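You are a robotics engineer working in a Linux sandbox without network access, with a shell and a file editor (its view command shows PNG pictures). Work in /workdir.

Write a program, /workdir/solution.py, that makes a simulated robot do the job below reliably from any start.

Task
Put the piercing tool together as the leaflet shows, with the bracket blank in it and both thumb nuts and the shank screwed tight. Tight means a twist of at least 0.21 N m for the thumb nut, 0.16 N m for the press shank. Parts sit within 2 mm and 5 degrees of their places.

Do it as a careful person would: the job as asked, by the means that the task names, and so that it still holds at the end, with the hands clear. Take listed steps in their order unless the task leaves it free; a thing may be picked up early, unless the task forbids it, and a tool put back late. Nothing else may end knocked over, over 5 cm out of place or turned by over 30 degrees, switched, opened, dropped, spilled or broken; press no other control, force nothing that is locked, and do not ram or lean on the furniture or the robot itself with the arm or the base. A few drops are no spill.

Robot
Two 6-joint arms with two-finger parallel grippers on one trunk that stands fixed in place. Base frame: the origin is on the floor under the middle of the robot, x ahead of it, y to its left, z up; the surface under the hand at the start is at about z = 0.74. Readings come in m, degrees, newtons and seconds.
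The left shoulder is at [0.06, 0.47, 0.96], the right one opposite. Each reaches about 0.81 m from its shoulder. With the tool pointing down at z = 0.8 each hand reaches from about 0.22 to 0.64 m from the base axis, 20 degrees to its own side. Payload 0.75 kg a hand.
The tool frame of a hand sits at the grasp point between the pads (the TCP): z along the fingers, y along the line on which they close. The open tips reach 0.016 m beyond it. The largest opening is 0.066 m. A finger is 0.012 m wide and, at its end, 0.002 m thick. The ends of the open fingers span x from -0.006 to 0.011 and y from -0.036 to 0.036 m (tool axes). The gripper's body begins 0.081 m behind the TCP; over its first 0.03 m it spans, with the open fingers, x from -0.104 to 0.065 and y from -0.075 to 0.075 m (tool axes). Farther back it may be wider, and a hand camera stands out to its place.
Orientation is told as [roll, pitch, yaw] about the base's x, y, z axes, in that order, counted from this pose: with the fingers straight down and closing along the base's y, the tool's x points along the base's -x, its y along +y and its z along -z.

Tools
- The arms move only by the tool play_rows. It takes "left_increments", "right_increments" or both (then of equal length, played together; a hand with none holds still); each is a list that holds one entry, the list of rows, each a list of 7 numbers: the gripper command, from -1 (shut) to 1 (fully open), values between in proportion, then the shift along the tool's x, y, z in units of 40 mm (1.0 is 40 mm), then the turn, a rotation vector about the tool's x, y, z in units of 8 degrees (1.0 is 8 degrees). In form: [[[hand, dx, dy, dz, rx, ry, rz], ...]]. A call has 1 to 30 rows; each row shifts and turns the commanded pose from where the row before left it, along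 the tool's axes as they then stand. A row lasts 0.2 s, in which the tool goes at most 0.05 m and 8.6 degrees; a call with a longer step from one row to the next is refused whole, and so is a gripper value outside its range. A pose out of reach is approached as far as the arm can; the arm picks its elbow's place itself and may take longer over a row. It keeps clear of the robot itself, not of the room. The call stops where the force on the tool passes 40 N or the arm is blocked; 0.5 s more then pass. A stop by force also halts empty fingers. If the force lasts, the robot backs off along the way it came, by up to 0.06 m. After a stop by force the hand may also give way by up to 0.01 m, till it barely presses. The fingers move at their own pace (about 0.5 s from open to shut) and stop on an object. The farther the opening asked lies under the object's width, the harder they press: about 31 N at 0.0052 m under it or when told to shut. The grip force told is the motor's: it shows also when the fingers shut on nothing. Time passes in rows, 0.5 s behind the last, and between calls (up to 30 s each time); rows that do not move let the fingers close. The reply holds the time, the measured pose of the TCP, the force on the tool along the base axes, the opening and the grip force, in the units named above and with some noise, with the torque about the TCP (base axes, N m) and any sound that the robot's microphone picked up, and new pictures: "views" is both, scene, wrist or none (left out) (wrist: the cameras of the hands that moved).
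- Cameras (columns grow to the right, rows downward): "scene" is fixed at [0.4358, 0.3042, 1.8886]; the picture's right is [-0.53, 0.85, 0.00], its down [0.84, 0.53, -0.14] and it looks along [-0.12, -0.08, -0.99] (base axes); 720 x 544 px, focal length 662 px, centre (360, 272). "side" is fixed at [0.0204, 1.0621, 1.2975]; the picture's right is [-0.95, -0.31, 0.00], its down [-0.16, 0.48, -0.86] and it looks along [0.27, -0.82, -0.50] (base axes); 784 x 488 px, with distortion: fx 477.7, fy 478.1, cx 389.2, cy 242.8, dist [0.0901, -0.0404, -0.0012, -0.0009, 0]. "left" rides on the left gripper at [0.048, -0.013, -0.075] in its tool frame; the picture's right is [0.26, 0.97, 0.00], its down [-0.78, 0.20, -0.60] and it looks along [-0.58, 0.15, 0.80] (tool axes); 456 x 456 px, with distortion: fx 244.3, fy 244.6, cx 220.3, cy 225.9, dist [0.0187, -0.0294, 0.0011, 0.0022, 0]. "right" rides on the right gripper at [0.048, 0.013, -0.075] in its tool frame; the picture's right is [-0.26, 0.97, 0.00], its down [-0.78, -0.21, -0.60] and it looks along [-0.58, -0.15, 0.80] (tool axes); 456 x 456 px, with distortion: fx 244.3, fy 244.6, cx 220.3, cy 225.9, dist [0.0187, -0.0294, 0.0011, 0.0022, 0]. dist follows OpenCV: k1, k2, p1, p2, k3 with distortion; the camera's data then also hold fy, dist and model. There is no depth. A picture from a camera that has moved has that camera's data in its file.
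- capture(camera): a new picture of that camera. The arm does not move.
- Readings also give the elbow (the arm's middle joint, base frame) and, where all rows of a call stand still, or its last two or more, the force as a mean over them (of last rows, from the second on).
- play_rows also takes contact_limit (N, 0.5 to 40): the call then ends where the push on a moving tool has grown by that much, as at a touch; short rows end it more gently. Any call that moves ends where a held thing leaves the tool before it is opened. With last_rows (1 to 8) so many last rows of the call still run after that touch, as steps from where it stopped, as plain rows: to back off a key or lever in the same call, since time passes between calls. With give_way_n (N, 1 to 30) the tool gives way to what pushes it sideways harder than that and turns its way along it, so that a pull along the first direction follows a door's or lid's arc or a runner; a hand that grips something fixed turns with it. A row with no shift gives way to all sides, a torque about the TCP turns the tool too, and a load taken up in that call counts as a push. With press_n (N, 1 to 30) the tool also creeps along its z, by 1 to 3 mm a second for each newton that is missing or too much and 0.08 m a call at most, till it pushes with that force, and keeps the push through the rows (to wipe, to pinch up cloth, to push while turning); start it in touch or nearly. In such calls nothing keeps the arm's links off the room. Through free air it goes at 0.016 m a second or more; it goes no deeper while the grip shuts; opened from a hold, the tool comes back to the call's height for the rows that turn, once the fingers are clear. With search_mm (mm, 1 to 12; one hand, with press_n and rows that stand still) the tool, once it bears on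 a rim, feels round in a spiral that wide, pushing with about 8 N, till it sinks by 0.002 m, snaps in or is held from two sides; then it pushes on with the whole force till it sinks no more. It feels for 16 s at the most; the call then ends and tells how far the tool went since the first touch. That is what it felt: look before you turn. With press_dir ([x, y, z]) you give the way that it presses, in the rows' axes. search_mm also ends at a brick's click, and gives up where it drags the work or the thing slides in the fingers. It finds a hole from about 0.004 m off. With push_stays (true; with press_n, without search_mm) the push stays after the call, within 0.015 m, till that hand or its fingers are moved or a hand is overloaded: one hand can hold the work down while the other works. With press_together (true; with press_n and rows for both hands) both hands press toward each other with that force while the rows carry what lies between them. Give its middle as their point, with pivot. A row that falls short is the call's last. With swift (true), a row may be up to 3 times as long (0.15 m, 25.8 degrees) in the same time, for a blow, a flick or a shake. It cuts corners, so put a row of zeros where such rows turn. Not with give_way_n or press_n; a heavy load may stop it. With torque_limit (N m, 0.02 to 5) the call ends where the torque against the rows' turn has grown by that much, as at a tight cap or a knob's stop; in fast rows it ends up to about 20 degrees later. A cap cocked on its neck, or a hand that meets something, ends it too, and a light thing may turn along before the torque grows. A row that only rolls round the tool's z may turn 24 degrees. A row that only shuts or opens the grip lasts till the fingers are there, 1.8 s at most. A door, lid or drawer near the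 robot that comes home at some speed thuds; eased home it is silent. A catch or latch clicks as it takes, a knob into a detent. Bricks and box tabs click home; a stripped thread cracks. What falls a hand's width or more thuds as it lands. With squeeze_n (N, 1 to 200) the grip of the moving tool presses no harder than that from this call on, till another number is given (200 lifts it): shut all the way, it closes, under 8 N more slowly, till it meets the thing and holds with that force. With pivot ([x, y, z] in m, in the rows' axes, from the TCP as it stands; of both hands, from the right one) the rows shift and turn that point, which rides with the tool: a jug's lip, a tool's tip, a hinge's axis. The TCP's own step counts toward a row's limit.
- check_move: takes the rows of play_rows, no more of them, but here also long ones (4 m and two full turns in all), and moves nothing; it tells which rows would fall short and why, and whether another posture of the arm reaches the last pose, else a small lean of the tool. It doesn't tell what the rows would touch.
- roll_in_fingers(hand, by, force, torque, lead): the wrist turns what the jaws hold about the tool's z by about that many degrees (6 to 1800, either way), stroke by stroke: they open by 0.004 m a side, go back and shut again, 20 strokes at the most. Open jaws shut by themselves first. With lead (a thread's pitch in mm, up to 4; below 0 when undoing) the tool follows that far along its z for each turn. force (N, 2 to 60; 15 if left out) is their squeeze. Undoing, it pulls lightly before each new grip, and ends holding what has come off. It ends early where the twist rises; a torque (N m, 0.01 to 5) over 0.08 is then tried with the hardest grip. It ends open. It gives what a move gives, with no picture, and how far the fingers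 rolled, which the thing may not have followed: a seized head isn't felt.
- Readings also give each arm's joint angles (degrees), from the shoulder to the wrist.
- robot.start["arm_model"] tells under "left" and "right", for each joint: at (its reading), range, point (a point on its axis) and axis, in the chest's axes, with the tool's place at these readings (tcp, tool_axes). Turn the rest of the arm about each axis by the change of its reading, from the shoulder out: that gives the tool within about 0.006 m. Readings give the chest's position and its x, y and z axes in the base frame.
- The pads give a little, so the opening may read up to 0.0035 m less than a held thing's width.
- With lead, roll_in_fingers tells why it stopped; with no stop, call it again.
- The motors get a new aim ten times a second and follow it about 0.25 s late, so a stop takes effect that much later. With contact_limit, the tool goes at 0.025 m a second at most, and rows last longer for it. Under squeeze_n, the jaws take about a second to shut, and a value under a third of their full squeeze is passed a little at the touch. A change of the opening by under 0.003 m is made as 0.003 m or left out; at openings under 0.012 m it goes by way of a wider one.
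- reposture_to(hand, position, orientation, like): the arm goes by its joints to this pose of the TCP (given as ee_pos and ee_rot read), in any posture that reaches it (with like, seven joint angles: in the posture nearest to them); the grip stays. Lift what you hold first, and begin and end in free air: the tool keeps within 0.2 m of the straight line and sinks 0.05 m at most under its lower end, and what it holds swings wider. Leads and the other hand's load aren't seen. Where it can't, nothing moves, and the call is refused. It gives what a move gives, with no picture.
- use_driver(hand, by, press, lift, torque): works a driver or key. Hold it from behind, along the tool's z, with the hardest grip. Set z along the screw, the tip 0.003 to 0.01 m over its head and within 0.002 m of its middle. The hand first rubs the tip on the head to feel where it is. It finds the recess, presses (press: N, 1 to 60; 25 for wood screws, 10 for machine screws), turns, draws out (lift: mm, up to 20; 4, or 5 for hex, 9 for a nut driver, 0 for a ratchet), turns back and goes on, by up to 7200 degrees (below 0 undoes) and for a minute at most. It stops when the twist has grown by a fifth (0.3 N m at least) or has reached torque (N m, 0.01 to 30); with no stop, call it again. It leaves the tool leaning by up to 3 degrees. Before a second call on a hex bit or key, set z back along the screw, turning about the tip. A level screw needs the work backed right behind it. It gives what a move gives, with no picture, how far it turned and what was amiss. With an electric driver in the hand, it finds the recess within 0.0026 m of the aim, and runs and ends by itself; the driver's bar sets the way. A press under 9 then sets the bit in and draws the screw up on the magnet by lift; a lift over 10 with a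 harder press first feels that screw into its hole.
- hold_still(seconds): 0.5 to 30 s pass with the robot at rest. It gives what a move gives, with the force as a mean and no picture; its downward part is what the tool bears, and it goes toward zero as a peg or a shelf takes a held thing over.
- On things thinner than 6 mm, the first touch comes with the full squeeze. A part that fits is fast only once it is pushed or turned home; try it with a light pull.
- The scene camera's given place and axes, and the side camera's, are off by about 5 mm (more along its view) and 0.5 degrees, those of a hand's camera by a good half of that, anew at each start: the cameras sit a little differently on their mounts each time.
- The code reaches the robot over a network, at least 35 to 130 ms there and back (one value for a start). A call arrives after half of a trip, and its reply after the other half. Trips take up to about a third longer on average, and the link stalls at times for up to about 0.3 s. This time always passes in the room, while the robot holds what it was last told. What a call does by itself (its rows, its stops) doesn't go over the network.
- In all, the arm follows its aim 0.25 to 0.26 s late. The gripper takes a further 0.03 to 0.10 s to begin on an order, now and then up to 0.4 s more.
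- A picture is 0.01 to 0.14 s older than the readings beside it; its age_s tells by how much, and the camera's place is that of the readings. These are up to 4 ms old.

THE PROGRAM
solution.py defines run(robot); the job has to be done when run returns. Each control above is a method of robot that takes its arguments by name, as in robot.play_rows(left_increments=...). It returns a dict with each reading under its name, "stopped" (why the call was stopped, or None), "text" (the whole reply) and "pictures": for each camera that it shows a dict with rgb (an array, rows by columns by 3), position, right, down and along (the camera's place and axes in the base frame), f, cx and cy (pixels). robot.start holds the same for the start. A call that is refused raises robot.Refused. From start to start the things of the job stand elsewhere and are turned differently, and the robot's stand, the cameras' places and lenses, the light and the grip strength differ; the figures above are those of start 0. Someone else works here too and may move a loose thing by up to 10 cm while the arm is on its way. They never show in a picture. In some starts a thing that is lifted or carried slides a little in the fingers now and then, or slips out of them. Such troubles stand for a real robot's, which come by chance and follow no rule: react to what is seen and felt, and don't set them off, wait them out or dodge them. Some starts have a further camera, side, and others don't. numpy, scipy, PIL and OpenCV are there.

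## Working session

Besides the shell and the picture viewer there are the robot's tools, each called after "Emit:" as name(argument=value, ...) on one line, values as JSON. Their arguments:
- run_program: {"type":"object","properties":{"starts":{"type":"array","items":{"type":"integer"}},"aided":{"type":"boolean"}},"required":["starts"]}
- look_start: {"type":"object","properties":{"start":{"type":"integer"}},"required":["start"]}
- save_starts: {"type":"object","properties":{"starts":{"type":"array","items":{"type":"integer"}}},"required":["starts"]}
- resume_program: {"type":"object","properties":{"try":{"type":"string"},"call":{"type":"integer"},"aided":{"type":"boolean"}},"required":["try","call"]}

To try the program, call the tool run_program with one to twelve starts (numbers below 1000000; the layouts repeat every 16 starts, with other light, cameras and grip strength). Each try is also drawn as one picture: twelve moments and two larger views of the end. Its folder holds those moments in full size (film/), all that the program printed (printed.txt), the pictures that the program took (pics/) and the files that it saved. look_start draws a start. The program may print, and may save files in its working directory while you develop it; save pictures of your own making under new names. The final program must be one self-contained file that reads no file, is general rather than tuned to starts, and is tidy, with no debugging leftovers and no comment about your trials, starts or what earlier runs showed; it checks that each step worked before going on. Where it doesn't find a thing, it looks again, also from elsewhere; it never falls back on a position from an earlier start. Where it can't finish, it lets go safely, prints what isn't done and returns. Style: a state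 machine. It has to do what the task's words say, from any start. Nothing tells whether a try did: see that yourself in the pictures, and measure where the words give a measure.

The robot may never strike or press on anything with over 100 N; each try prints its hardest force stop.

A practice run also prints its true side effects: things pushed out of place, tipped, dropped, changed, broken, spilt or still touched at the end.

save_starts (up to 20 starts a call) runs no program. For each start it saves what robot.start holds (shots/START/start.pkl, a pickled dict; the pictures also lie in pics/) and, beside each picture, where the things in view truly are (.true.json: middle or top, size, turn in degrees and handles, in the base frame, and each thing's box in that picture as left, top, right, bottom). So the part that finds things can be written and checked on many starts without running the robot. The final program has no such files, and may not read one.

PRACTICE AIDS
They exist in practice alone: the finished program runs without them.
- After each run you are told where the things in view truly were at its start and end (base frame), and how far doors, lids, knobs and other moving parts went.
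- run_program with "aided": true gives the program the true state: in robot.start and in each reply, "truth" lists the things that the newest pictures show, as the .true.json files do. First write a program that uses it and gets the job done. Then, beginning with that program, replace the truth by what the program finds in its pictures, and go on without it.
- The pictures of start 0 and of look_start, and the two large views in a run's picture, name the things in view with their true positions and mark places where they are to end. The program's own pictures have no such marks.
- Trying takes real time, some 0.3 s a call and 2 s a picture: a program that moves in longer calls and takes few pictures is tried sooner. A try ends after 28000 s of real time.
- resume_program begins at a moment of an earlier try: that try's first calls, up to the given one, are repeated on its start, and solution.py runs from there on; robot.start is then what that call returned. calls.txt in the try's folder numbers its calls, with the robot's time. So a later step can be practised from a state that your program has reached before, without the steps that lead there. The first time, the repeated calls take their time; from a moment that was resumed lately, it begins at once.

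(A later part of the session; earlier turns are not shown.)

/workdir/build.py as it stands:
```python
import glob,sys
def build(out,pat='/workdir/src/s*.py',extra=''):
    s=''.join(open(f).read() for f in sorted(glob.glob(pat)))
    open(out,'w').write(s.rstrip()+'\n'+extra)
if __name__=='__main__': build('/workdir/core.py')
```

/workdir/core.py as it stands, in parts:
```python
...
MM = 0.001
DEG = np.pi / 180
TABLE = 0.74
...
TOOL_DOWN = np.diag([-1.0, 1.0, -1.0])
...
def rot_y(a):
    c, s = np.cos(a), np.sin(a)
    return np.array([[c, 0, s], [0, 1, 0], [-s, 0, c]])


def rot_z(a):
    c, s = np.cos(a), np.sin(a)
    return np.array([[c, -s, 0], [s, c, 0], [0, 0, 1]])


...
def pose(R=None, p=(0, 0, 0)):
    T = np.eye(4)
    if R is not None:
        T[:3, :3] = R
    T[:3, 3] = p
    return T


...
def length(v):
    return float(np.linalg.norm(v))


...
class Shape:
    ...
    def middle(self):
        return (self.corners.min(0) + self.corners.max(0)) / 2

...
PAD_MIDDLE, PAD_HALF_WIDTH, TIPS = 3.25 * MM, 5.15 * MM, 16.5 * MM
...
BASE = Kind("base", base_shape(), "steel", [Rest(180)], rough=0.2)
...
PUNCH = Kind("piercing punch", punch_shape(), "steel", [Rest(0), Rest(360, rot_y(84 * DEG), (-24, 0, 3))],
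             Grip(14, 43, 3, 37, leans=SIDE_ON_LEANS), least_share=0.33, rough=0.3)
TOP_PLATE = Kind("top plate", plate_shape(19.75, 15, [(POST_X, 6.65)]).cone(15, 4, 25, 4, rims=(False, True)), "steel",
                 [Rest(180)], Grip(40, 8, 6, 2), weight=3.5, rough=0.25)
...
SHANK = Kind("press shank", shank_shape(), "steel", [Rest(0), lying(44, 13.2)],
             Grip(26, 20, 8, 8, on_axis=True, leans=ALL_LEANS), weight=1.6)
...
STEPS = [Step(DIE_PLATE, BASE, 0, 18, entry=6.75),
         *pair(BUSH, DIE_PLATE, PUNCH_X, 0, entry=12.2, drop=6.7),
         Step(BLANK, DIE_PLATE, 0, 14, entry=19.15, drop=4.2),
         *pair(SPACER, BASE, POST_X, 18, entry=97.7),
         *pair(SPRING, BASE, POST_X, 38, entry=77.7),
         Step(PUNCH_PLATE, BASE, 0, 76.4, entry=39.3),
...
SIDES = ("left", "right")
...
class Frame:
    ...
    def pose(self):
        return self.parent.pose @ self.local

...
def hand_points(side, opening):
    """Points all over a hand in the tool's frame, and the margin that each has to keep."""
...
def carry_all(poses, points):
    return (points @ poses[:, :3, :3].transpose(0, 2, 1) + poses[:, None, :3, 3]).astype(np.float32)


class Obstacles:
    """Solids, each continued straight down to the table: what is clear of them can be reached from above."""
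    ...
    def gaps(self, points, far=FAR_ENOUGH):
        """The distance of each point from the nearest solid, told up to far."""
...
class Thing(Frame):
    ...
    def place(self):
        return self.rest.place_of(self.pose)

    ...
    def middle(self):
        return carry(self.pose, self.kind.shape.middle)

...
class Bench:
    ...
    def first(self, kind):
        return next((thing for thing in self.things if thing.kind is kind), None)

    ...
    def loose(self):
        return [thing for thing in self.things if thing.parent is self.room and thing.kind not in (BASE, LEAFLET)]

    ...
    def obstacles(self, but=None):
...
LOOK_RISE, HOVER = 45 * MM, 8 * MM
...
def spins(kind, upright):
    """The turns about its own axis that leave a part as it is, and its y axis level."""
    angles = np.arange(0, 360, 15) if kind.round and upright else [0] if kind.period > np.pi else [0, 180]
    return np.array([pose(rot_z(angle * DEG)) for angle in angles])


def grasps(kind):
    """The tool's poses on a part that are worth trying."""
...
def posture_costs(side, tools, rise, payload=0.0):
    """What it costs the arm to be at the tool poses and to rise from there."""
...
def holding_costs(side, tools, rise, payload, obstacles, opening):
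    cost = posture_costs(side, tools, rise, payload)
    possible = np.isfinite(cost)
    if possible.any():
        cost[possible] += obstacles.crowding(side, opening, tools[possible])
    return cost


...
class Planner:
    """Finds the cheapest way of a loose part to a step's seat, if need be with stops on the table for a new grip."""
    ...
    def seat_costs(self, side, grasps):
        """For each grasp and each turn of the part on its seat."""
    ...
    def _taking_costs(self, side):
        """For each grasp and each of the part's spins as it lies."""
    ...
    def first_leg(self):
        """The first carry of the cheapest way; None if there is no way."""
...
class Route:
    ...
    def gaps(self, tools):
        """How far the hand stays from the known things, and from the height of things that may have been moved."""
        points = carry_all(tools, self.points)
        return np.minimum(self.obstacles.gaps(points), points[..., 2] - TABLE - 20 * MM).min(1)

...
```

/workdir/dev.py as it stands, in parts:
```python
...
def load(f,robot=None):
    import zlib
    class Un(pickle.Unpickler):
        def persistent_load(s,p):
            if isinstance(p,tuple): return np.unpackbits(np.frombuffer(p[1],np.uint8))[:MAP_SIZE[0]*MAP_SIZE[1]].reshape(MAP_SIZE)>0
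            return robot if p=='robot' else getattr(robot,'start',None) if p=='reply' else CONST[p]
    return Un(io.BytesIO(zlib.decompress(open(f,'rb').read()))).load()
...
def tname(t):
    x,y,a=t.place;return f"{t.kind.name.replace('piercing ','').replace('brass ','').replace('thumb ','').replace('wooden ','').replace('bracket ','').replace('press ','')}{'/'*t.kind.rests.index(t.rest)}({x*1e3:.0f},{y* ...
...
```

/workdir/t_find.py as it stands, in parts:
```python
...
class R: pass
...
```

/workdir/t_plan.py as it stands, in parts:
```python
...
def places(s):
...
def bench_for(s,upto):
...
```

```bash
cd /workdir; grep -h "survey.*base(" runs/023_start6/log.txt | head -2 | grep -o "base([^)]*)\|leaflet([^)]*)"; cat > t_all.py <<'E'
from t_plan import *
for s in map(int,sys.argv[1:]):
    out=[]
    for i in (0,1,3,4,6,8,9,11,12,14):
        b=bench_for(s,i);st=STEPS[i]
        for t in b.loose():
            if t.kind is st.kind:
                l=Planner(b,t,st).first_leg()
                if l is None or l.cost>14 or t.kind is PUNCH: out.append(tname(t)+(':%.0f'%l.cost+'s'*bool(l.stop) if l else ':NONE'))
    print(s,tname(b.first(BASE)),'far %.0f'%(places(s)[1]*1e3),' '.join(out),flush=True)
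E
python t_all.py 0 1 2 3 4 5 6 7 > v/o1.txt & python t_all.py 8 9 10 11 12 13 14 15 > v/o2.txt; wait; cat v/o1.txt v/o2.txt
```

```text
leaflet(645,71,-91)
base(439,96,-89)
0 base(386,150,-89) far 692 punch/(392,-214,136):13 punch/(327,-165,85):12
1 base(399,165,-89) far 712 punch/(254,-95,-121):17s punch/(353,-292,179):16s
2 base(537,-0,-91) far 850 die plate(396,257,-103):NONE punch plate(704,329,135):18 punch/(412,52,-16):16s punch/(392,-176,13):13 shank/(396,-93,-124):15s
3 base(432,117,-91) far 746 punch/(371,-53,-161):14 punch/(675,-182,-82):NONE
4 base(475,203,-91) far 782 punch/(451,-140,-119):16s punch/(431,-16,-140):17s
5 base(483,146,-89) far 796 punch/(577,139,129):NONE punch/(374,32,-73):13
6 base(619,129,-87) far 754 die plate(286,175,-45):NONE die bush(511,-25):NONE die bush(245,326):NONE blank(483,333,89):NONE spacer(365,-55):NONE spacer(392,325):NONE die spring(417,372):NONE die spring(325,422):NONE punch plate(455,558,-10):NONE punch/(460,-248,75):NONE punch/(342,70,-97):NONE top plate(480,-355,-175):NONE nut(345,-134):NONE nut(298,-47):NONE shank/(602,-179,23):NONE
7 base(483,156,-91) far 798 punch plate(687,543,-115):NONE punch/(320,121,-20):16s punch/(593,73,36):NONE top plate(691,-191,74):NONE
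8 base(433,97,-89) far 742 punch/(490,56,72):NONE punch/(293,77,-147):16s
9 base(436,97,-91) far 746 punch/(587,-169,-164):14 punch/(323,126,104):14 shank/(685,-217,114):NONE
10 base(356,39,-90) far 690 die plate(222,321,-104):NONE punch/(452,-183,-28):16s punch/(294,-163,-103):15
11 base(490,156,-91) far 800 punch/(367,99,44):16s punch/(409,23,114):15 top plate(638,-258,128):NONE
12 base(373,159,-91) far 684 punch/(276,-125,155):16s punch/(416,-54,69):16s
13 base(386,44,-90) far 694 punch/(479,-143,101):16s punch/(326,-316,-67):12 shank/(482,-48,-56):NONE
14 base(632,-226,-108) far 724 die plate(290,267,-67):NONE blank(302,414,-30):NONE punch plate(541,346,78):NONE punch/(474,-357,167):14 punch/(338,-11,60):16s top plate(620,-348,70):NONE shank/(255,-132,40):NONE
15 base(436,173,-91) far 744 die plate(445,282,-14):NONE punch/(250,-28,-158):16s punch/(374,-226,75):13
```

```bash
cd /workdir; cat src/s40_kinematics.py src/s42_body.py; sed -n 70,105p src/s25_parts.py
```

```text
# ------------------------------------------------------------------ kinematics

SIDES = ("left", "right")
SHOULDER = {"left": np.array([0.06, 0.47, 0.96]), "right": np.array([0.06, -0.47, 0.96])}
UPPER_ARM, FOREARM, HAND = np.array([0.06, 0.0, 0.3]), 0.3, 0.1997
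ELBOW_STRAIGHT = np.arctan2(UPPER_ARM[0], UPPER_ARM[2])
LOWEST_JOINTS = np.array([-120, -70, 20, -130, 15, -168]) * DEG
HIGHEST_JOINTS = np.array([120, 68.5, 160, 130, 122, 168]) * DEG
LIFTING_LIMIT = 12.5  # N m on the shoulder


def chain(side, q):
    """The tool's pose at the joints q, with a point on each joint's axis and the axes."""
    waist = rot_z(q[0])
    upper = waist @ rot_y(q[1])
    fore = upper @ rot_y(q[2])
    rolled = fore @ rot_z(q[3])
    R = rolled @ rot_y(q[4]) @ rot_z(q[5])
    shoulder = SHOULDER[side]
    elbow = shoulder + upper @ UPPER_ARM
    wrist = elbow + FOREARM * fore[:, 2]
    return (pose(R, wrist + HAND * R[:, 2]), np.array([shoulder, shoulder, elbow, wrist, wrist, wrist]),
            np.array([UP, waist[:, 1], waist[:, 1], fore[:, 2], rolled[:, 1], R[:, 2]]))


def tool_at(side, q):
    return chain(side, q)[0]


def jacobian(side, q):
    T, points, axes = chain(side, q)
    return np.vstack([np.cross(axes, T[:3, 3] - points).T, axes.T])


def joints_for(side, T):
    """The joints for tool poses (..., 4, 4); beyond reach the elbow comes out straight."""
    R = T[..., :3, :3]
    wrist = T[..., :3, 3] - HAND * R[..., 2] - SHOULDER[side]
    upper = length(UPPER_ARM)
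    bend = np.arccos(np.clip(((wrist ** 2).sum(-1) - upper ** 2 - FOREARM ** 2) / (2 * upper * FOREARM), -1, 1))
    waist = np.arctan2(wrist[..., 1], wrist[..., 0])
    shoulder = (np.arctan2(np.hypot(wrist[..., 0], wrist[..., 1]), wrist[..., 2]) - ELBOW_STRAIGHT
                - np.arctan2(FOREARM * np.sin(bend), upper + FOREARM * np.cos(bend)))
    elbow = bend + ELBOW_STRAIGHT
    cw, sw, cp, sp = np.cos(waist), np.sin(waist), np.cos(shoulder + elbow), np.sin(shoulder + elbow)
    fore = np.stack([np.stack([cw * cp, sw * cp, -sp], -1), np.stack([-sw, cw, 0 * cw], -1),
                     np.stack([cw * sp, sw * sp, cp], -1)], -2)
    M = fore @ R
    return np.stack([waist, shoulder, elbow, np.arctan2(M[..., 1, 2], M[..., 0, 2]),
                     np.arccos(np.clip(M[..., 2, 2], -1, 1)), np.arctan2(M[..., 2, 1], -M[..., 2, 0])], -1)


def strain(q):
    """What a posture costs: little in the middle of the joints' ranges, infinity beyond them."""
    room = np.minimum(q - LOWEST_JOINTS, HIGHEST_JOINTS - q)
    comfort = np.array([10, 8, 20, 70, 25, 25]) * DEG
    return np.where(room.min(-1) < 0, np.inf, (np.clip(1 - room / comfort, 0, 1) ** 2).sum(-1))


def shoulder_load(q, payload):
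    """The torque (N m) on the shoulder in postures (..., 6) with a payload (N) in the hand."""
    _, shoulder, elbow, roll, pitch, _ = np.moveaxis(q, -1, 0)
    to_elbow = length(UPPER_ARM) * np.sin(shoulder + ELBOW_STRAIGHT)
    to_wrist = to_elbow + FOREARM * np.sin(shoulder + elbow)
    to_tool = to_wrist + HAND * (np.sin(shoulder + elbow) * np.cos(pitch) + np.cos(shoulder + elbow) * np.cos(roll) * np.sin(pitch))
    return 8.5 * (to_elbow + to_wrist) + (3.07 + payload) * to_tool


def gravity_load(side, q):
    """The torques (N m) that the arm's own weight puts on its joints."""
    T, points, axes = chain(side, q)
    shoulder, elbow, wrist = points[1:4]
    masses = ((0.79, shoulder + 0.75 * (elbow - shoulder), 2), (0.32, elbow + 0.35 * (wrist - elbow), 3),
              (0.41, elbow + 0.84 * (wrist - elbow), 4), (0.12, wrist + 0.047 * T[:3, 2], 5),
              (0.6, wrist + 0.095 * T[:3, 2] - 0.015 * T[:3, 0], 6))
    load = np.zeros(6)
    for mass, centre, carried_by in masses:
        arms = centre - points[:carried_by]
        load[:carried_by] += 9.81 * mass * (axes[:carried_by, 1] * arms[:, 0] - axes[:carried_by, 0] * arms[:, 1])
    return load


# ------------------------------------------------------------------ the robot's own body (mm)

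TRUNK = Shape(50).box(-330, 168, -640, 640, 775, 835)
HAND_BODY = Shape(50).box(-104, 65, -75, 75, -111, -81).box(-130, 45, -45, 45, -215, -111)


def arm_shape(side, q):
    """Rough solids round the links of an arm, in the base frame."""
    T, points, _ = chain(side, q)
    shape, cube = Shape(), 45 * (np.indices((2, 2, 2)).reshape(3, -1).T * 2 - 1)
    for a, b in ((points[0] - 0.1 * UP, points[0]), points[1:3], points[2:4]):
        shape.solid(np.vstack([a / MM + cube, b / MM + cube]))
    for corners, _ in HAND_BODY.solids + finger_shape(WIDEST).solids:
        shape.solid(carry(T, corners) / MM)
    return shape


    shape = Shape(1, shading=0.6).cone(0, 2.2, 5, 2.2, rims=(True, False)).cone(5, 2.2, 9, 3.9, rims=(False, False))
    shape.cone(9, 3.9, 38, 3.9, rims=(False, False)).cone(38, 6.9, 47, 6.9, rims=(True, False))
    return shape.cone(47, 6.9, 48, 6.1, rims=(False, True))


def nut_shape():
    return Shape(1.2).cone(0, 7, 4.7, 7, rims=(False, False)).cone(4.7, 14.6, 14.6, 14.6).circle(0, 0, 14.6, 4.15)


def shank_shape():
    shape = Shape(1.5).cone(0, 13.2, 26, 13.2).cone(26, 10.1, 34, 10.1, rims=(False, False))
    return shape.cone(34, 13.2, 42.4, 13.2, rims=(True, False)).cone(42.4, 13.2, 44, 11.6, rims=(False, True))


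def leaflet_shape():
    board = np.array([(-210, -72, 1), (210, -72, 1), (210, 45, 287), (-210, 45, 287)], float)
    return Shape(8).loop(board).solid(np.vstack([board, board + [0, 4, 0]])).solid(
        [(x, y, z) for x in (-200, 200) for y, z in ((-66, 0), (72, 0), (10, 190))])


def finger_shape(opening):
    """Both fingers in the tool's frame."""
    shape = Shape(2)
    for side in (1, -1):
        y = opening / MM / 2
        tip = rectangle(-1.9, 8.4, side * y, side * (y + 0.1), 16.5)
        knuckle = rectangle(-20, 18, side * (y + 4.9), side * (y + 25.3), -35)
        for a, b in zip(tip, knuckle):
            shape.line(a, b)
        shape.line(tip[0], tip[1]).solid(np.vstack([tip, knuckle]))
        for x in (-10, 8.6):
            shape.line((1.9, side * (y + 1.7), -1.4), (x, side * (y + 4.9), -35))
        shape.solid(np.vstack([knuckle, rectangle(-26, 18, side * (y + 4), side * (y + 30), -70)]))
    return shape
```

```bash
cd /workdir; cat > t_why.py <<'E'
from t_plan import *
def why(b,t,st):
    p=Planner(b,t,st);print('==',tname(t),'taking',min(p._taking_costs(h).min() for h in SIDES).round(1),'seating',min(p.seat_costs(h,p.grasps).min() for h in SIDES).round(1))
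    tools=((t.pose@spins(t.kind,t.rest is t.kind.rests[0]))[None]@p.grasps[:,None]).reshape(-1,4,4);R=[]
    names=['trunk','wall']+[o.kind.name for o in b.things if o is not t]
    for h in SIDES:
        pc=posture_costs(h,tools,LOOK_RISE,t.kind.weight);pts,m=hand_points(h,t.kind.grip.to_take)
        for T,c in zip(tools,pc):
            if np.isfinite(c):
                P=carry_all(T[None],pts)[0];g=[]
                for grp in p.obstacles.groups:
                    o=Obstacles([]);o.groups=[grp];g.append((o.gaps(P)-m))
                g=np.array(g);k,j=np.unravel_index(g.argmin(),g.shape)
                R.append((g.min(),f'{h[0]} slant {np.arccos(-T[2,2])/DEG:.0f} c{c:.1f} gap {g.min()*1e3:.1f} {names[k]} pt {(pts[j]*1e3).round()} table {(P[:,2]-TABLE-2.5*m).min()*1e3:.1f}'))
    for _,s in sorted(R)[::-1][:3]: print('  ',s)
if __name__=='__main__':
  for a in sys.argv[1:]:
    s,i=map(int,a.split(':'));b=bench_for(s,i)
    for t in b.loose():
        if t.kind is STEPS[i].kind and Planner(b,t,STEPS[i]).first_leg() is None: why(b,t,STEPS[i])
E
python t_why.py 3:9 5:9 7:9 8:9 7:8 7:11 9:14 11:11 13:14 2:0 10:0 15:0
```

```text
== punch/(675,-182,-82) taking inf seating 10.6
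== punch/(577,139,129) taking inf seating 10.6
   l slant 14 c0.7 gap -3.4 punch plate pt [-28.  44. -75.] table 3.3
   l slant 14 c0.2 gap -7.7 punch plate pt [ 65. -23. -68.] table 3.3
   l slant 28 c1.1 gap -17.3 punch plate pt [-28.  44. -75.] table 2.4
== punch/(593,73,36) taking inf seating 10.6
== punch/(490,56,72) taking inf seating 10.6
   l slant 14 c0.2 gap -1.1 punch plate pt [ 28.  40. -48.] table 3.3
   l slant 14 c0.2 gap -2.5 punch plate pt [-26. -40. -48.] table 3.3
   l slant 28 c0.8 gap -8.8 punch plate pt [-28.  75. -81.] table 2.4
== punch plate(687,543,-115) taking inf seating 0.5
   l slant 44 c6.7 gap -0.7 wall pt [ 30.  75. -81.] table 1.2
   l slant 44 c7.0 gap -2.0 wall pt [-28. -75. -81.] table 1.5
   l slant 38 c6.8 gap -4.6 wall pt [ 30.  75. -81.] table 1.5
== top plate(691,-191,74) taking inf seating 1.7
== shank/(685,-217,114) taking inf seating 1.2
== top plate(638,-258,128) taking inf seating 1.7
== shank/(482,-48,-56) taking inf seating 1.2
   r slant 20 c0.9 gap -7.6 leaflet pt [ 30. -75. -81.] table 3.2
   r slant 20 c0.9 gap -12.2 leaflet pt [-108.   22.  -96.] table 4.6
   r slant 34 c2.0 gap -21.9 leaflet pt [ 30. -75. -81.] table 2.5
== die plate(396,257,-103) taking 0.0 seating inf
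   l slant 6 c0.0 gap 27.0 trunk pt [-26.  22. -48.] table 14.5
   l slant 6 c0.0 gap 27.0 trunk pt [-26.  22. -48.] table 14.5
   l slant 6 c0.0 gap 27.0 trunk pt [-26.  22. -48.] table 14.5
== die plate(222,321,-104) taking inf seating 0.4
   l slant 10 c1.5 gap -0.7 trunk pt [ 28.  42. -48.] table 14.2
   l slant 6 c1.3 gap -1.8 trunk pt [ 22.  44. -62.] table 14.5
   l slant 3 c1.1 gap -2.7 trunk pt [ 22.  44. -62.] table 14.7
== die plate(445,282,-14) taking inf seating 0.4
   l slant 3 c0.0 gap -3.4 base pt [  5. -22. -62.] table 14.7
   l slant 10 c0.1 gap -3.5 base pt [ 22. -22. -62.] table 14.2
   l slant 20 c2.0 gap -3.8 base pt [-2. 14. 16.] table 13.7
```

```bash
cd /workdir; python - <<'E'
from t_plan import *
d=pickle.load(open('shots/0/start.pkl','rb'));m=d['arm_model']['left']
print([j['range'] for j in m['joints']] if 'joints' in m else m.keys())
for s,i,near in ((3,9,(675,-182)),(5,9,(577,139)),(7,9,(593,73)),(8,9,(490,56)),(7,11,(691,-191)),(9,14,(685,-217)),(11,11,(638,-258)),(13,14,(482,-48))):
  for upto in (0,i):
    b=bench_for(s,upto);t=min(b.loose(),key=lambda t:length(np.array(t.place[:2])*1e3-near));ob=b.obstacles(but=t);out=[]
    for h in SIDES:
      for rel in range(0,180,15):
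        tools=[];L=np.arange(-56,57,4)
        for f in (0,np.pi):
          for lean in L:
            R=rot_z(t.place[2]+rel*DEG+f)@rot_y(lean*DEG)@TOOL_DOWN;c=t.middle.copy();c[2]=TABLE+(6 if t.kind is PUNCH else 13 if t.kind is SHANK else 20)*MM
            tools.append(pose(R,c-R@[PAD_MIDDLE,0,TIPS-.002]))
        tools=np.array(tools);w={PUNCH:(14,48),SHANK:(26,44),TOP_PLATE:(8,8)}[t.kind];op=min(66,9+w[0]*abs(np.cos(rel*DEG))+w[1]*abs(np.sin(rel*DEG))*(abs(rel-90)<40))*MM
        c=holding_costs(h,tools,LOOK_RISE,0,ob,op)
        if np.isfinite(c).any(): k=c.argmin();out.append(f'{h[0]}{rel}:{L[k%len(L)]}({c[k]:.0f})')
    print(s,tname(t),'tower' if upto else 'bare',' '.join(out))
E
```

```text
dict_keys(['at', 'range', 'point', 'axis', 'slides', 'tcp', 'tool_axes'])
3 punch/(675,-182,-82) bare r75:36(2) r90:-32(1) r105:-32(1) r120:-32(1) r135:32(1) r150:44(3)
3 punch/(675,-182,-82) tower r75:36(2) r90:-32(1) r105:-32(1) r120:-32(1) r135:32(1) r150:44(3)
5 punch/(577,139,129) bare l0:-12(0) l15:-12(0) l30:-12(0) l45:-12(0) l60:12(0) l75:-20(0) l90:-28(2) l135:16(1) l150:16(0) l165:12(0)
5 punch/(577,139,129) tower l0:-8(0) l30:8(2) l45:8(0) l60:12(1) l75:12(2) l135:16(1) l150:-12(1) l165:8(0)
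7 punch/(593,73,36) bare l75:28(1) l90:-28(1) l105:-24(1) l135:-24(3) l150:-40(2)
7 punch/(593,73,36) tower 
8 punch/(490,56,72) bare l105:-4(2)
8 punch/(490,56,72) tower 
7 top plate(691,-191,74) bare r90:44(3) r105:36(1) r120:-36(1) r135:-36(1) r150:36(1) r165:48(3)
7 top plate(691,-191,74) tower r90:44(3) r105:36(1) r120:-36(1) r135:-36(1) r150:36(1) r165:48(3)
9 shank/(685,-217,114) bare r60:32(1) r75:-32(1) r90:-32(1) r105:-32(1) r120:36(1)
9 shank/(685,-217,114) tower r60:32(1) r75:-32(1) r90:-32(1) r105:-32(1) r120:36(1)
11 top plate(638,-258,128) bare r0:28(2) r15:16(0) r30:12(0) r45:-12(0) r60:-12(0) r75:-12(0) r90:-12(0) r105:12(0) r120:12(0) r135:20(1)
11 top plate(638,-258,128) tower r0:28(2) r15:16(0) r30:12(0) r45:-12(0) r60:-12(0) r75:-12(0) r90:-12(0) r105:12(0) r120:12(0) r135:20(1)
13 shank/(482,-48,-56) bare l15:-24(1) l30:32(2) l45:36(2) l150:32(1) l165:-28(1) r0:-8(1) r15:8(1) r30:-12(0) r45:-8(0) r60:-8(0) r75:-8(0) r90:-8(0) r105:-8(0) r120:-8(0) r135:4(0) r150:8(0) r165:-8(0)
13 shank/(482,-48,-56) tower r0:-8(1) r15:-8(1) r30:-8(0) r45:-8(1) r60:0(2) r75:0(2) r90:-4(1) r105:-4(1) r120:-48(6) r135:8(1) r150:16(0) r165:-8(0)
```

```bash
cd /workdir; cat src/s45_arm.py src/s47_hand.py; python - <<'E'
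from dev import *
d=pickle.load(open('shots/0/start.pkl','rb'));print(d['arm_model']['left']['range'])
for r,c in (('023_start3',700),('023_start6',79),('023_start8',207),('023_start3',490)):
    for x in pickle.load(open(f'runs/{r}/rec.pkl','rb')):
        if x['call']==c: print(r,x['q0']/DEG,'goal',x['goal']/DEG,'got',x['q']/DEG,x['bias']/DEG)
E
grep -h "^\[700 .*reply" runs/023_start3/log.txt | cut -c1-400;  grep -h "^\[79 .*reply" runs/023_start6/log.txt | cut -c1-400
```

```text
# ------------------------------------------------------------------ driving an arm

WIDEST = 66 * MM
ROW_SHIFT, ROW_TURN, ROWS_PER_CALL = 40 * MM, 8 * DEG, 30
SAG = np.array([0, 0.16, 0.14, 0.5, 0.5, 0]) * DEG  # for each N m of load
PLAY, PLAY_UNDER_LOAD = np.array([[0.27, 0.22, 0.2, 0, 0, 0], [0, 0.07, 0.09, 0, 0, 0]]) * DEG
LEARNING = np.array([0.7, 0.7, 0.7, 0.35, 0.35, 0.35])
UNMOVED = np.array([0.04, 0.04, 0.05, 0, 0, 0]) * DEG


class Arm:
    """Moves one arm, in the terms of its own readings, and makes up for the sag and the play of its joints.

    A joint follows its aim only once that leads it by the joint's play. What the joints are off beyond that is
    learnt as bias. The commanded pose is kept count of, since rows only tell how it is to change.
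    """

    def __init__(self, robot, side):
        self.robot, self.side = robot, side
        self.grip, self.payload = 1.0, 0.0
        self.bias, self.heading = np.zeros(6), np.zeros(6)
        self.note(robot.start)
        self.aim, self.aim_known = self.joints, False

    def note(self, reply):
        side = self.side
        mirror = -1 if side == "left" else 1
        q = np.radians(reply[side + "_joint angles"])[[0, 1, 3, 4, 5, 6]] * [mirror, 1, 1, mirror, 1, mirror]
        told = pose(Rotation.from_euler("xyz", reply[side + "_ee_rot"], degrees=True).as_matrix() @ TOOL_DOWN,
                    reply[side + "_ee_pos"])
        weights = np.array([8, 8, 8, 1, 1, 1])
        J = jacobian(side, q) * weights[:, None]
        self.joints = q + np.linalg.solve(J.T @ J + np.eye(6), J.T @ (weights * between(tool_at(side, q), told)))
        self.opening = reply[side + "_opening"]
        self.force = np.array(reply[side + "_contact_force"], float)
        self.reply = reply

    def _aim_for(self, q, heading):
        load = gravity_load(self.side, q) - 1.3 * self.payload * jacobian(self.side, q)[2]
        return q - SAG * load - self.bias + heading * (PLAY + PLAY_UNDER_LOAD * np.abs(load))

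    def softness(self):
        """How far the tool stays over its aim for each newton that holds it up."""
        return 1.3 * SAG @ jacobian(self.side, self.joints)[2] ** 2

    def guess_aim(self):
        """For after a call that has moved the commanded pose by itself."""
        self.aim, self.aim_known = self._aim_for(self.joints, 0), False

    def reset_aim(self):
        """Commands the present aim outright; for free air."""
        T = tool_at(self.side, self.aim)
        self.note(self.robot.reposture_to(
            hand=self.side, position=T[:3, 3].tolist(), like=self.reply[self.side + "_joint angles"],
            orientation=Rotation.from_matrix(T[:3, :3] @ TOOL_DOWN).as_euler("xyz", degrees=True).tolist()))
        self.bias, self.aim_known = np.zeros(6), True

    def _timed(self, path, pace):
        """One point of path for each row: at most pace apart, and closer at both ends."""
        path = np.vstack([self.joints, path])
        poses = [tool_at(self.side, q) for q in path]
        steps = np.array([between(A, B) for A, B in zip(poses, poses[1:])])
        spans = np.max([np.linalg.norm(steps[:, :3], axis=1), np.linalg.norm(steps[:, 3:], axis=1) * pace / (7.5 * DEG),
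                        np.abs(np.diff(path, axis=0)).max(1) * pace / (9 * DEG)], 0)
        along = np.concatenate([[0], np.cumsum(spans + 1e-9)])
        for count in range(1, 400):
            sizes = np.minimum(np.minimum(np.arange(count) + 1, count - np.arange(count)) * 12 * MM, pace)
            if sizes.sum() >= along[-1]:
                break
        marks = np.cumsum(sizes) * along[-1] / sizes.sum()
        return np.stack([np.interp(marks, along, joint) for joint in path.T], 1)

    def _rows_along(self, path):
        """For each row: the row, the aim that it leads to and the joints that are then due."""
        rows, last, due, self.heading = [], self.aim, self.joints, np.zeros(6)
        for q in path:
            moves = np.abs(q - due) >= UNMOVED
            self.heading = np.where(moves, np.sign(q - due), self.heading)
            due = np.where(moves, q, due)
            aim = self._aim_for(due, self.heading)
            step = between(tool_at(self.side, last), tool_at(self.side, aim))
            count = int(max(length(step[:3]) / (1.2 * ROW_SHIFT), length(step[3:]) / (1.05 * ROW_TURN))) + 1
            aims = np.linspace(last, aim, count + 1)
            for start, end in zip(aims, aims[1:]):
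                A = tool_at(self.side, start)
                step = between(A, tool_at(self.side, end))
                row = np.concatenate([[self.grip], step[:3] @ A[:3, :3] / ROW_SHIFT, step[3:] @ A[:3, :3] / ROW_TURN])
                rows.append((row.tolist(), end, due))
            last = aim
        return rows

    def play(self, rows, **options):
        self.note(self.robot.play_rows(**{self.side + "_increments": [rows]}, **options))
        return self.reply["stopped"]

    def follow(self, path, pace=36 * MM, **options):
        """Passes along the joints of path; returns why it was stopped, or None."""
        plan = self._rows_along(self._timed(path, pace))
        for first in range(0, len(plan), ROWS_PER_CALL):
            rows, aims, dues = zip(*plan[first:first + ROWS_PER_CALL])
            stopped = self.play(list(rows), **options)
            if stopped or "out of reach" in self.reply["text"] or np.abs(self.joints - dues[-1]).max() > 8 * DEG:
                self.guess_aim()
                return stopped or "the " + self.side + " arm fell short"
            self.aim = aims[-1]
        self.bias = self.bias + LEARNING * (self.joints - dues[-1])
        return None

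    def relax(self):
        """Aims at where the arm is, so that no joint presses on."""
        self.follow([self.joints])

    def roll(self, angle):
        """Turns the last joint alone; returns why it was stopped, or None."""
        count = int(abs(angle) / (21 * DEG)) + 1
        stopped = self.play([[self.grip, 0.0, 0.0, 0.0, 0.0, 0.0, angle / count / ROW_TURN]] * count)
        self.aim = self.aim + [0, 0, 0, 0, 0, angle]
        if stopped:
            self.guess_aim()
        return stopped

    @property
    def twist(self):
        """The torque (N m) with which the wrist turns clockwise, as seen along the fingers."""
        return -tool_at(self.side, self.joints)[:3, 2] @ self.reply[self.side + "_ft_torque"]

    def grips(self, width):
        return -4.5 * MM < self.opening - width < 2.5 * MM

    def set_opening(self, opening, **options):
        self.grip = float(np.clip(2 * opening / WIDEST - 1, -1, 1))
        self.rest(**options)

    def rest(self, rows=1, **options):
        return self.play([[self.grip] + [0.0] * 6] * rows, **options)

    def capture(self):
        """A picture from the hand's camera, taken once the arm has come to rest."""
        for _ in range(4):
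            before = tool_at(self.side, self.joints)
            self.rest(views="wrist")
            if length(between(before, tool_at(self.side, self.joints))[:3]) < 1.5 * MM:
                break
        return Picture(self.reply["pictures"][self.side])


# ------------------------------------------------------------------ where a hand truly is

JOINT_ERRORS = np.array([0.8, 1.2, 2.0, 2.0, 3.0, 2.5]) * DEG
JOINT_GIVE = np.array([0.0, 0.1, 0.15, 0.5, 0.5, 0.0]) * DEG  # for each N m
DRIFT, DRIFT_RANGE = spread_of(0.8, 0.25), 0.08


class Hand(Arm):
    """An arm with its errors: an offset and some give in each joint, and a drift that changes along the way."""
    size = 18

    def __init__(self, robot, side, belief):
        self.belief, self.errors = belief, np.zeros(18)
        self.read_pose = None
        belief.add(self, linalg.block_diag(np.diag(JOINT_ERRORS ** 2), np.diag(JOINT_GIVE ** 2), DRIFT))
        super().__init__(robot, side)
        mount = inverse(self.read_pose) @ Picture(robot.start["pictures"][side]).told_pose
        self.camera = Frame(self, mount, spread_of(2.5, 0.3))
        self.held = None

    def note(self, reply):
        super().note(reply)
        before, self.read_pose = self.read_pose, tool_at(self.side, self.joints)
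        if before is not None:
            step = between(before, self.read_pose)
            self.forget_drift(length(step[:3]) + 0.1 * length(step[3:]))

    def forget_drift(self, way):
        kept = np.concatenate([np.ones(12), np.full(6, np.exp(-way / DRIFT_RANGE))])
        self.belief.redefine(self, kept[:, None] * self.belief.rows_of(self),
                             linalg.block_diag(np.zeros((12, 12)), (1 - kept[-1] ** 2) * DRIFT))
        self.correct((kept - 1) * self.errors)

    def correct(self, step):
        self.errors = self.errors + step
        self.__dict__.pop("pose", None)

    def joint_errors(self, q):
        return self.errors[:6] + self.errors[6:12] * gravity_load(self.side, q)

    @property
    def true_joints(self):
        return self.joints + self.joint_errors(self.joints)

    def pose(self):
        return nudged(tool_at(self.side, self.true_joints), self.errors[12:])

    def rows(self):
        J = jacobian(self.side, self.true_joints)
        return np.hstack([J, J * gravity_load(self.side, self.joints), np.eye(6)]) @ self.belief.rows_of(self)

    @property
    def business_end(self):
        """The point of the tool's frame that meets things first: the foot of what it holds, or the fingertips."""
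        return self.held.local[:3, 3] if self.held else np.array([PAD_MIDDLE, 0, TIPS])

    def hold(self, thing):
        self.held, self.payload = thing, thing.kind.weight if thing else 0.0

    def reading_at(self, T):
        """The joints' readings at which the tool truly is at T."""
        q = joints_for(self.side, nudged(T, -self.errors[12:]))
        return q - self.joint_errors(q)

    def line_to(self, T, point):
        """The readings along the straight way of the tool to T, where the point of its frame has to be right."""
        step = between(self.pose, T)
        if length(step[:3]) < 14 * MM and length(step[3:]) < 4 * DEG:
            return [self._short_step(step, point)]
        count = int(length(step[:3]) / (8 * MM) + length(step[3:]) / (3 * DEG)) + 1
        return [self.reading_at(nudged(self.pose, step * (k + 1) / count)) for k in range(count)]

    def _short_step(self, step, point):
        """Leaves a big joint at rest, above all one that would have to turn back, where a slight lean makes up for it."""
        scale = lever(self.pose[:3, :3] @ point) / np.array([[0.2 * MM] * 2 + [0.9 * MM] + [0.5 * DEG] * 2 + [0.2 * DEG]]).T
        J, wanted, rivals = scale @ jacobian(self.side, self.true_joints), scale @ step, []
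        for used in np.ndindex(2, 2, 2):
            used = np.array(used + (1, 1, 1))
            change = used * np.linalg.solve((J * used).T @ (J * used) + np.eye(6) / (20 * DEG) ** 2, (J * used).T @ wanted)
            cost = length(J @ change - wanted) ** 2 + 0.4 * used.sum() + 1.5 * (change * self.heading < 0)[:3].sum()
            rivals.append((cost, self.joints + change))
        return min(rivals, key=lambda rival: rival[0])[1]


[[-175.0, 175.0], [-104.0, 70.0], [0.0, 0.0], [2.0, 178.0], [-175.0, 175.0], [-105.0, 126.0], [-175.0, 175.0]]
023_start3 [ 63.8  37.  101.6 -47.3  27.3 -95.5] goal [ 63.1  76.6  11.  -39.2 139.6 134.9] got [ 63.2  70.7  23.3 -38.9 125.6 109.7] [ 0.1 -0.3  0.3 -0.1  0.4 -0.1]
023_start6 [-36.1  14.  137.2  -3.2  38.3  -5.2] goal [-52.7  77.1  10.7  15.1 113.4  39.5] got [-53.1  69.4  23.8  14.3 107.   37.2] [-0.1  0.   0.1 -0.3 -0.   0.1]
023_start8 [-48.3  56.2  52.9  16.9  91.5  36.1] goal [-48.3  56.9  52.9  16.7  90.8  36. ] got [-48.2  56.2  52.8  16.8  91.7  36.2] [-0.2 -2.4  0.3  0.4  0.9  0. ]
023_start3 [-44.7  14.3 134.3   1.2  34.5 -16.6] goal [-38.3  25.4  87.8   3.7  64.6 139.5] got [-44.3   7.  122.9   1.5  50.9  -0.6] [-0.5 -0.1  0.5  0.2 -0.4 -0.5]
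[700 1036s]    reply play_rows ['right hand out of reach, approached as far as the arm can: row 6 (row 6: joint 2, 5 at its end (1 is at the shoulder); short by 0.008 m and 8.0 degrees)']
```

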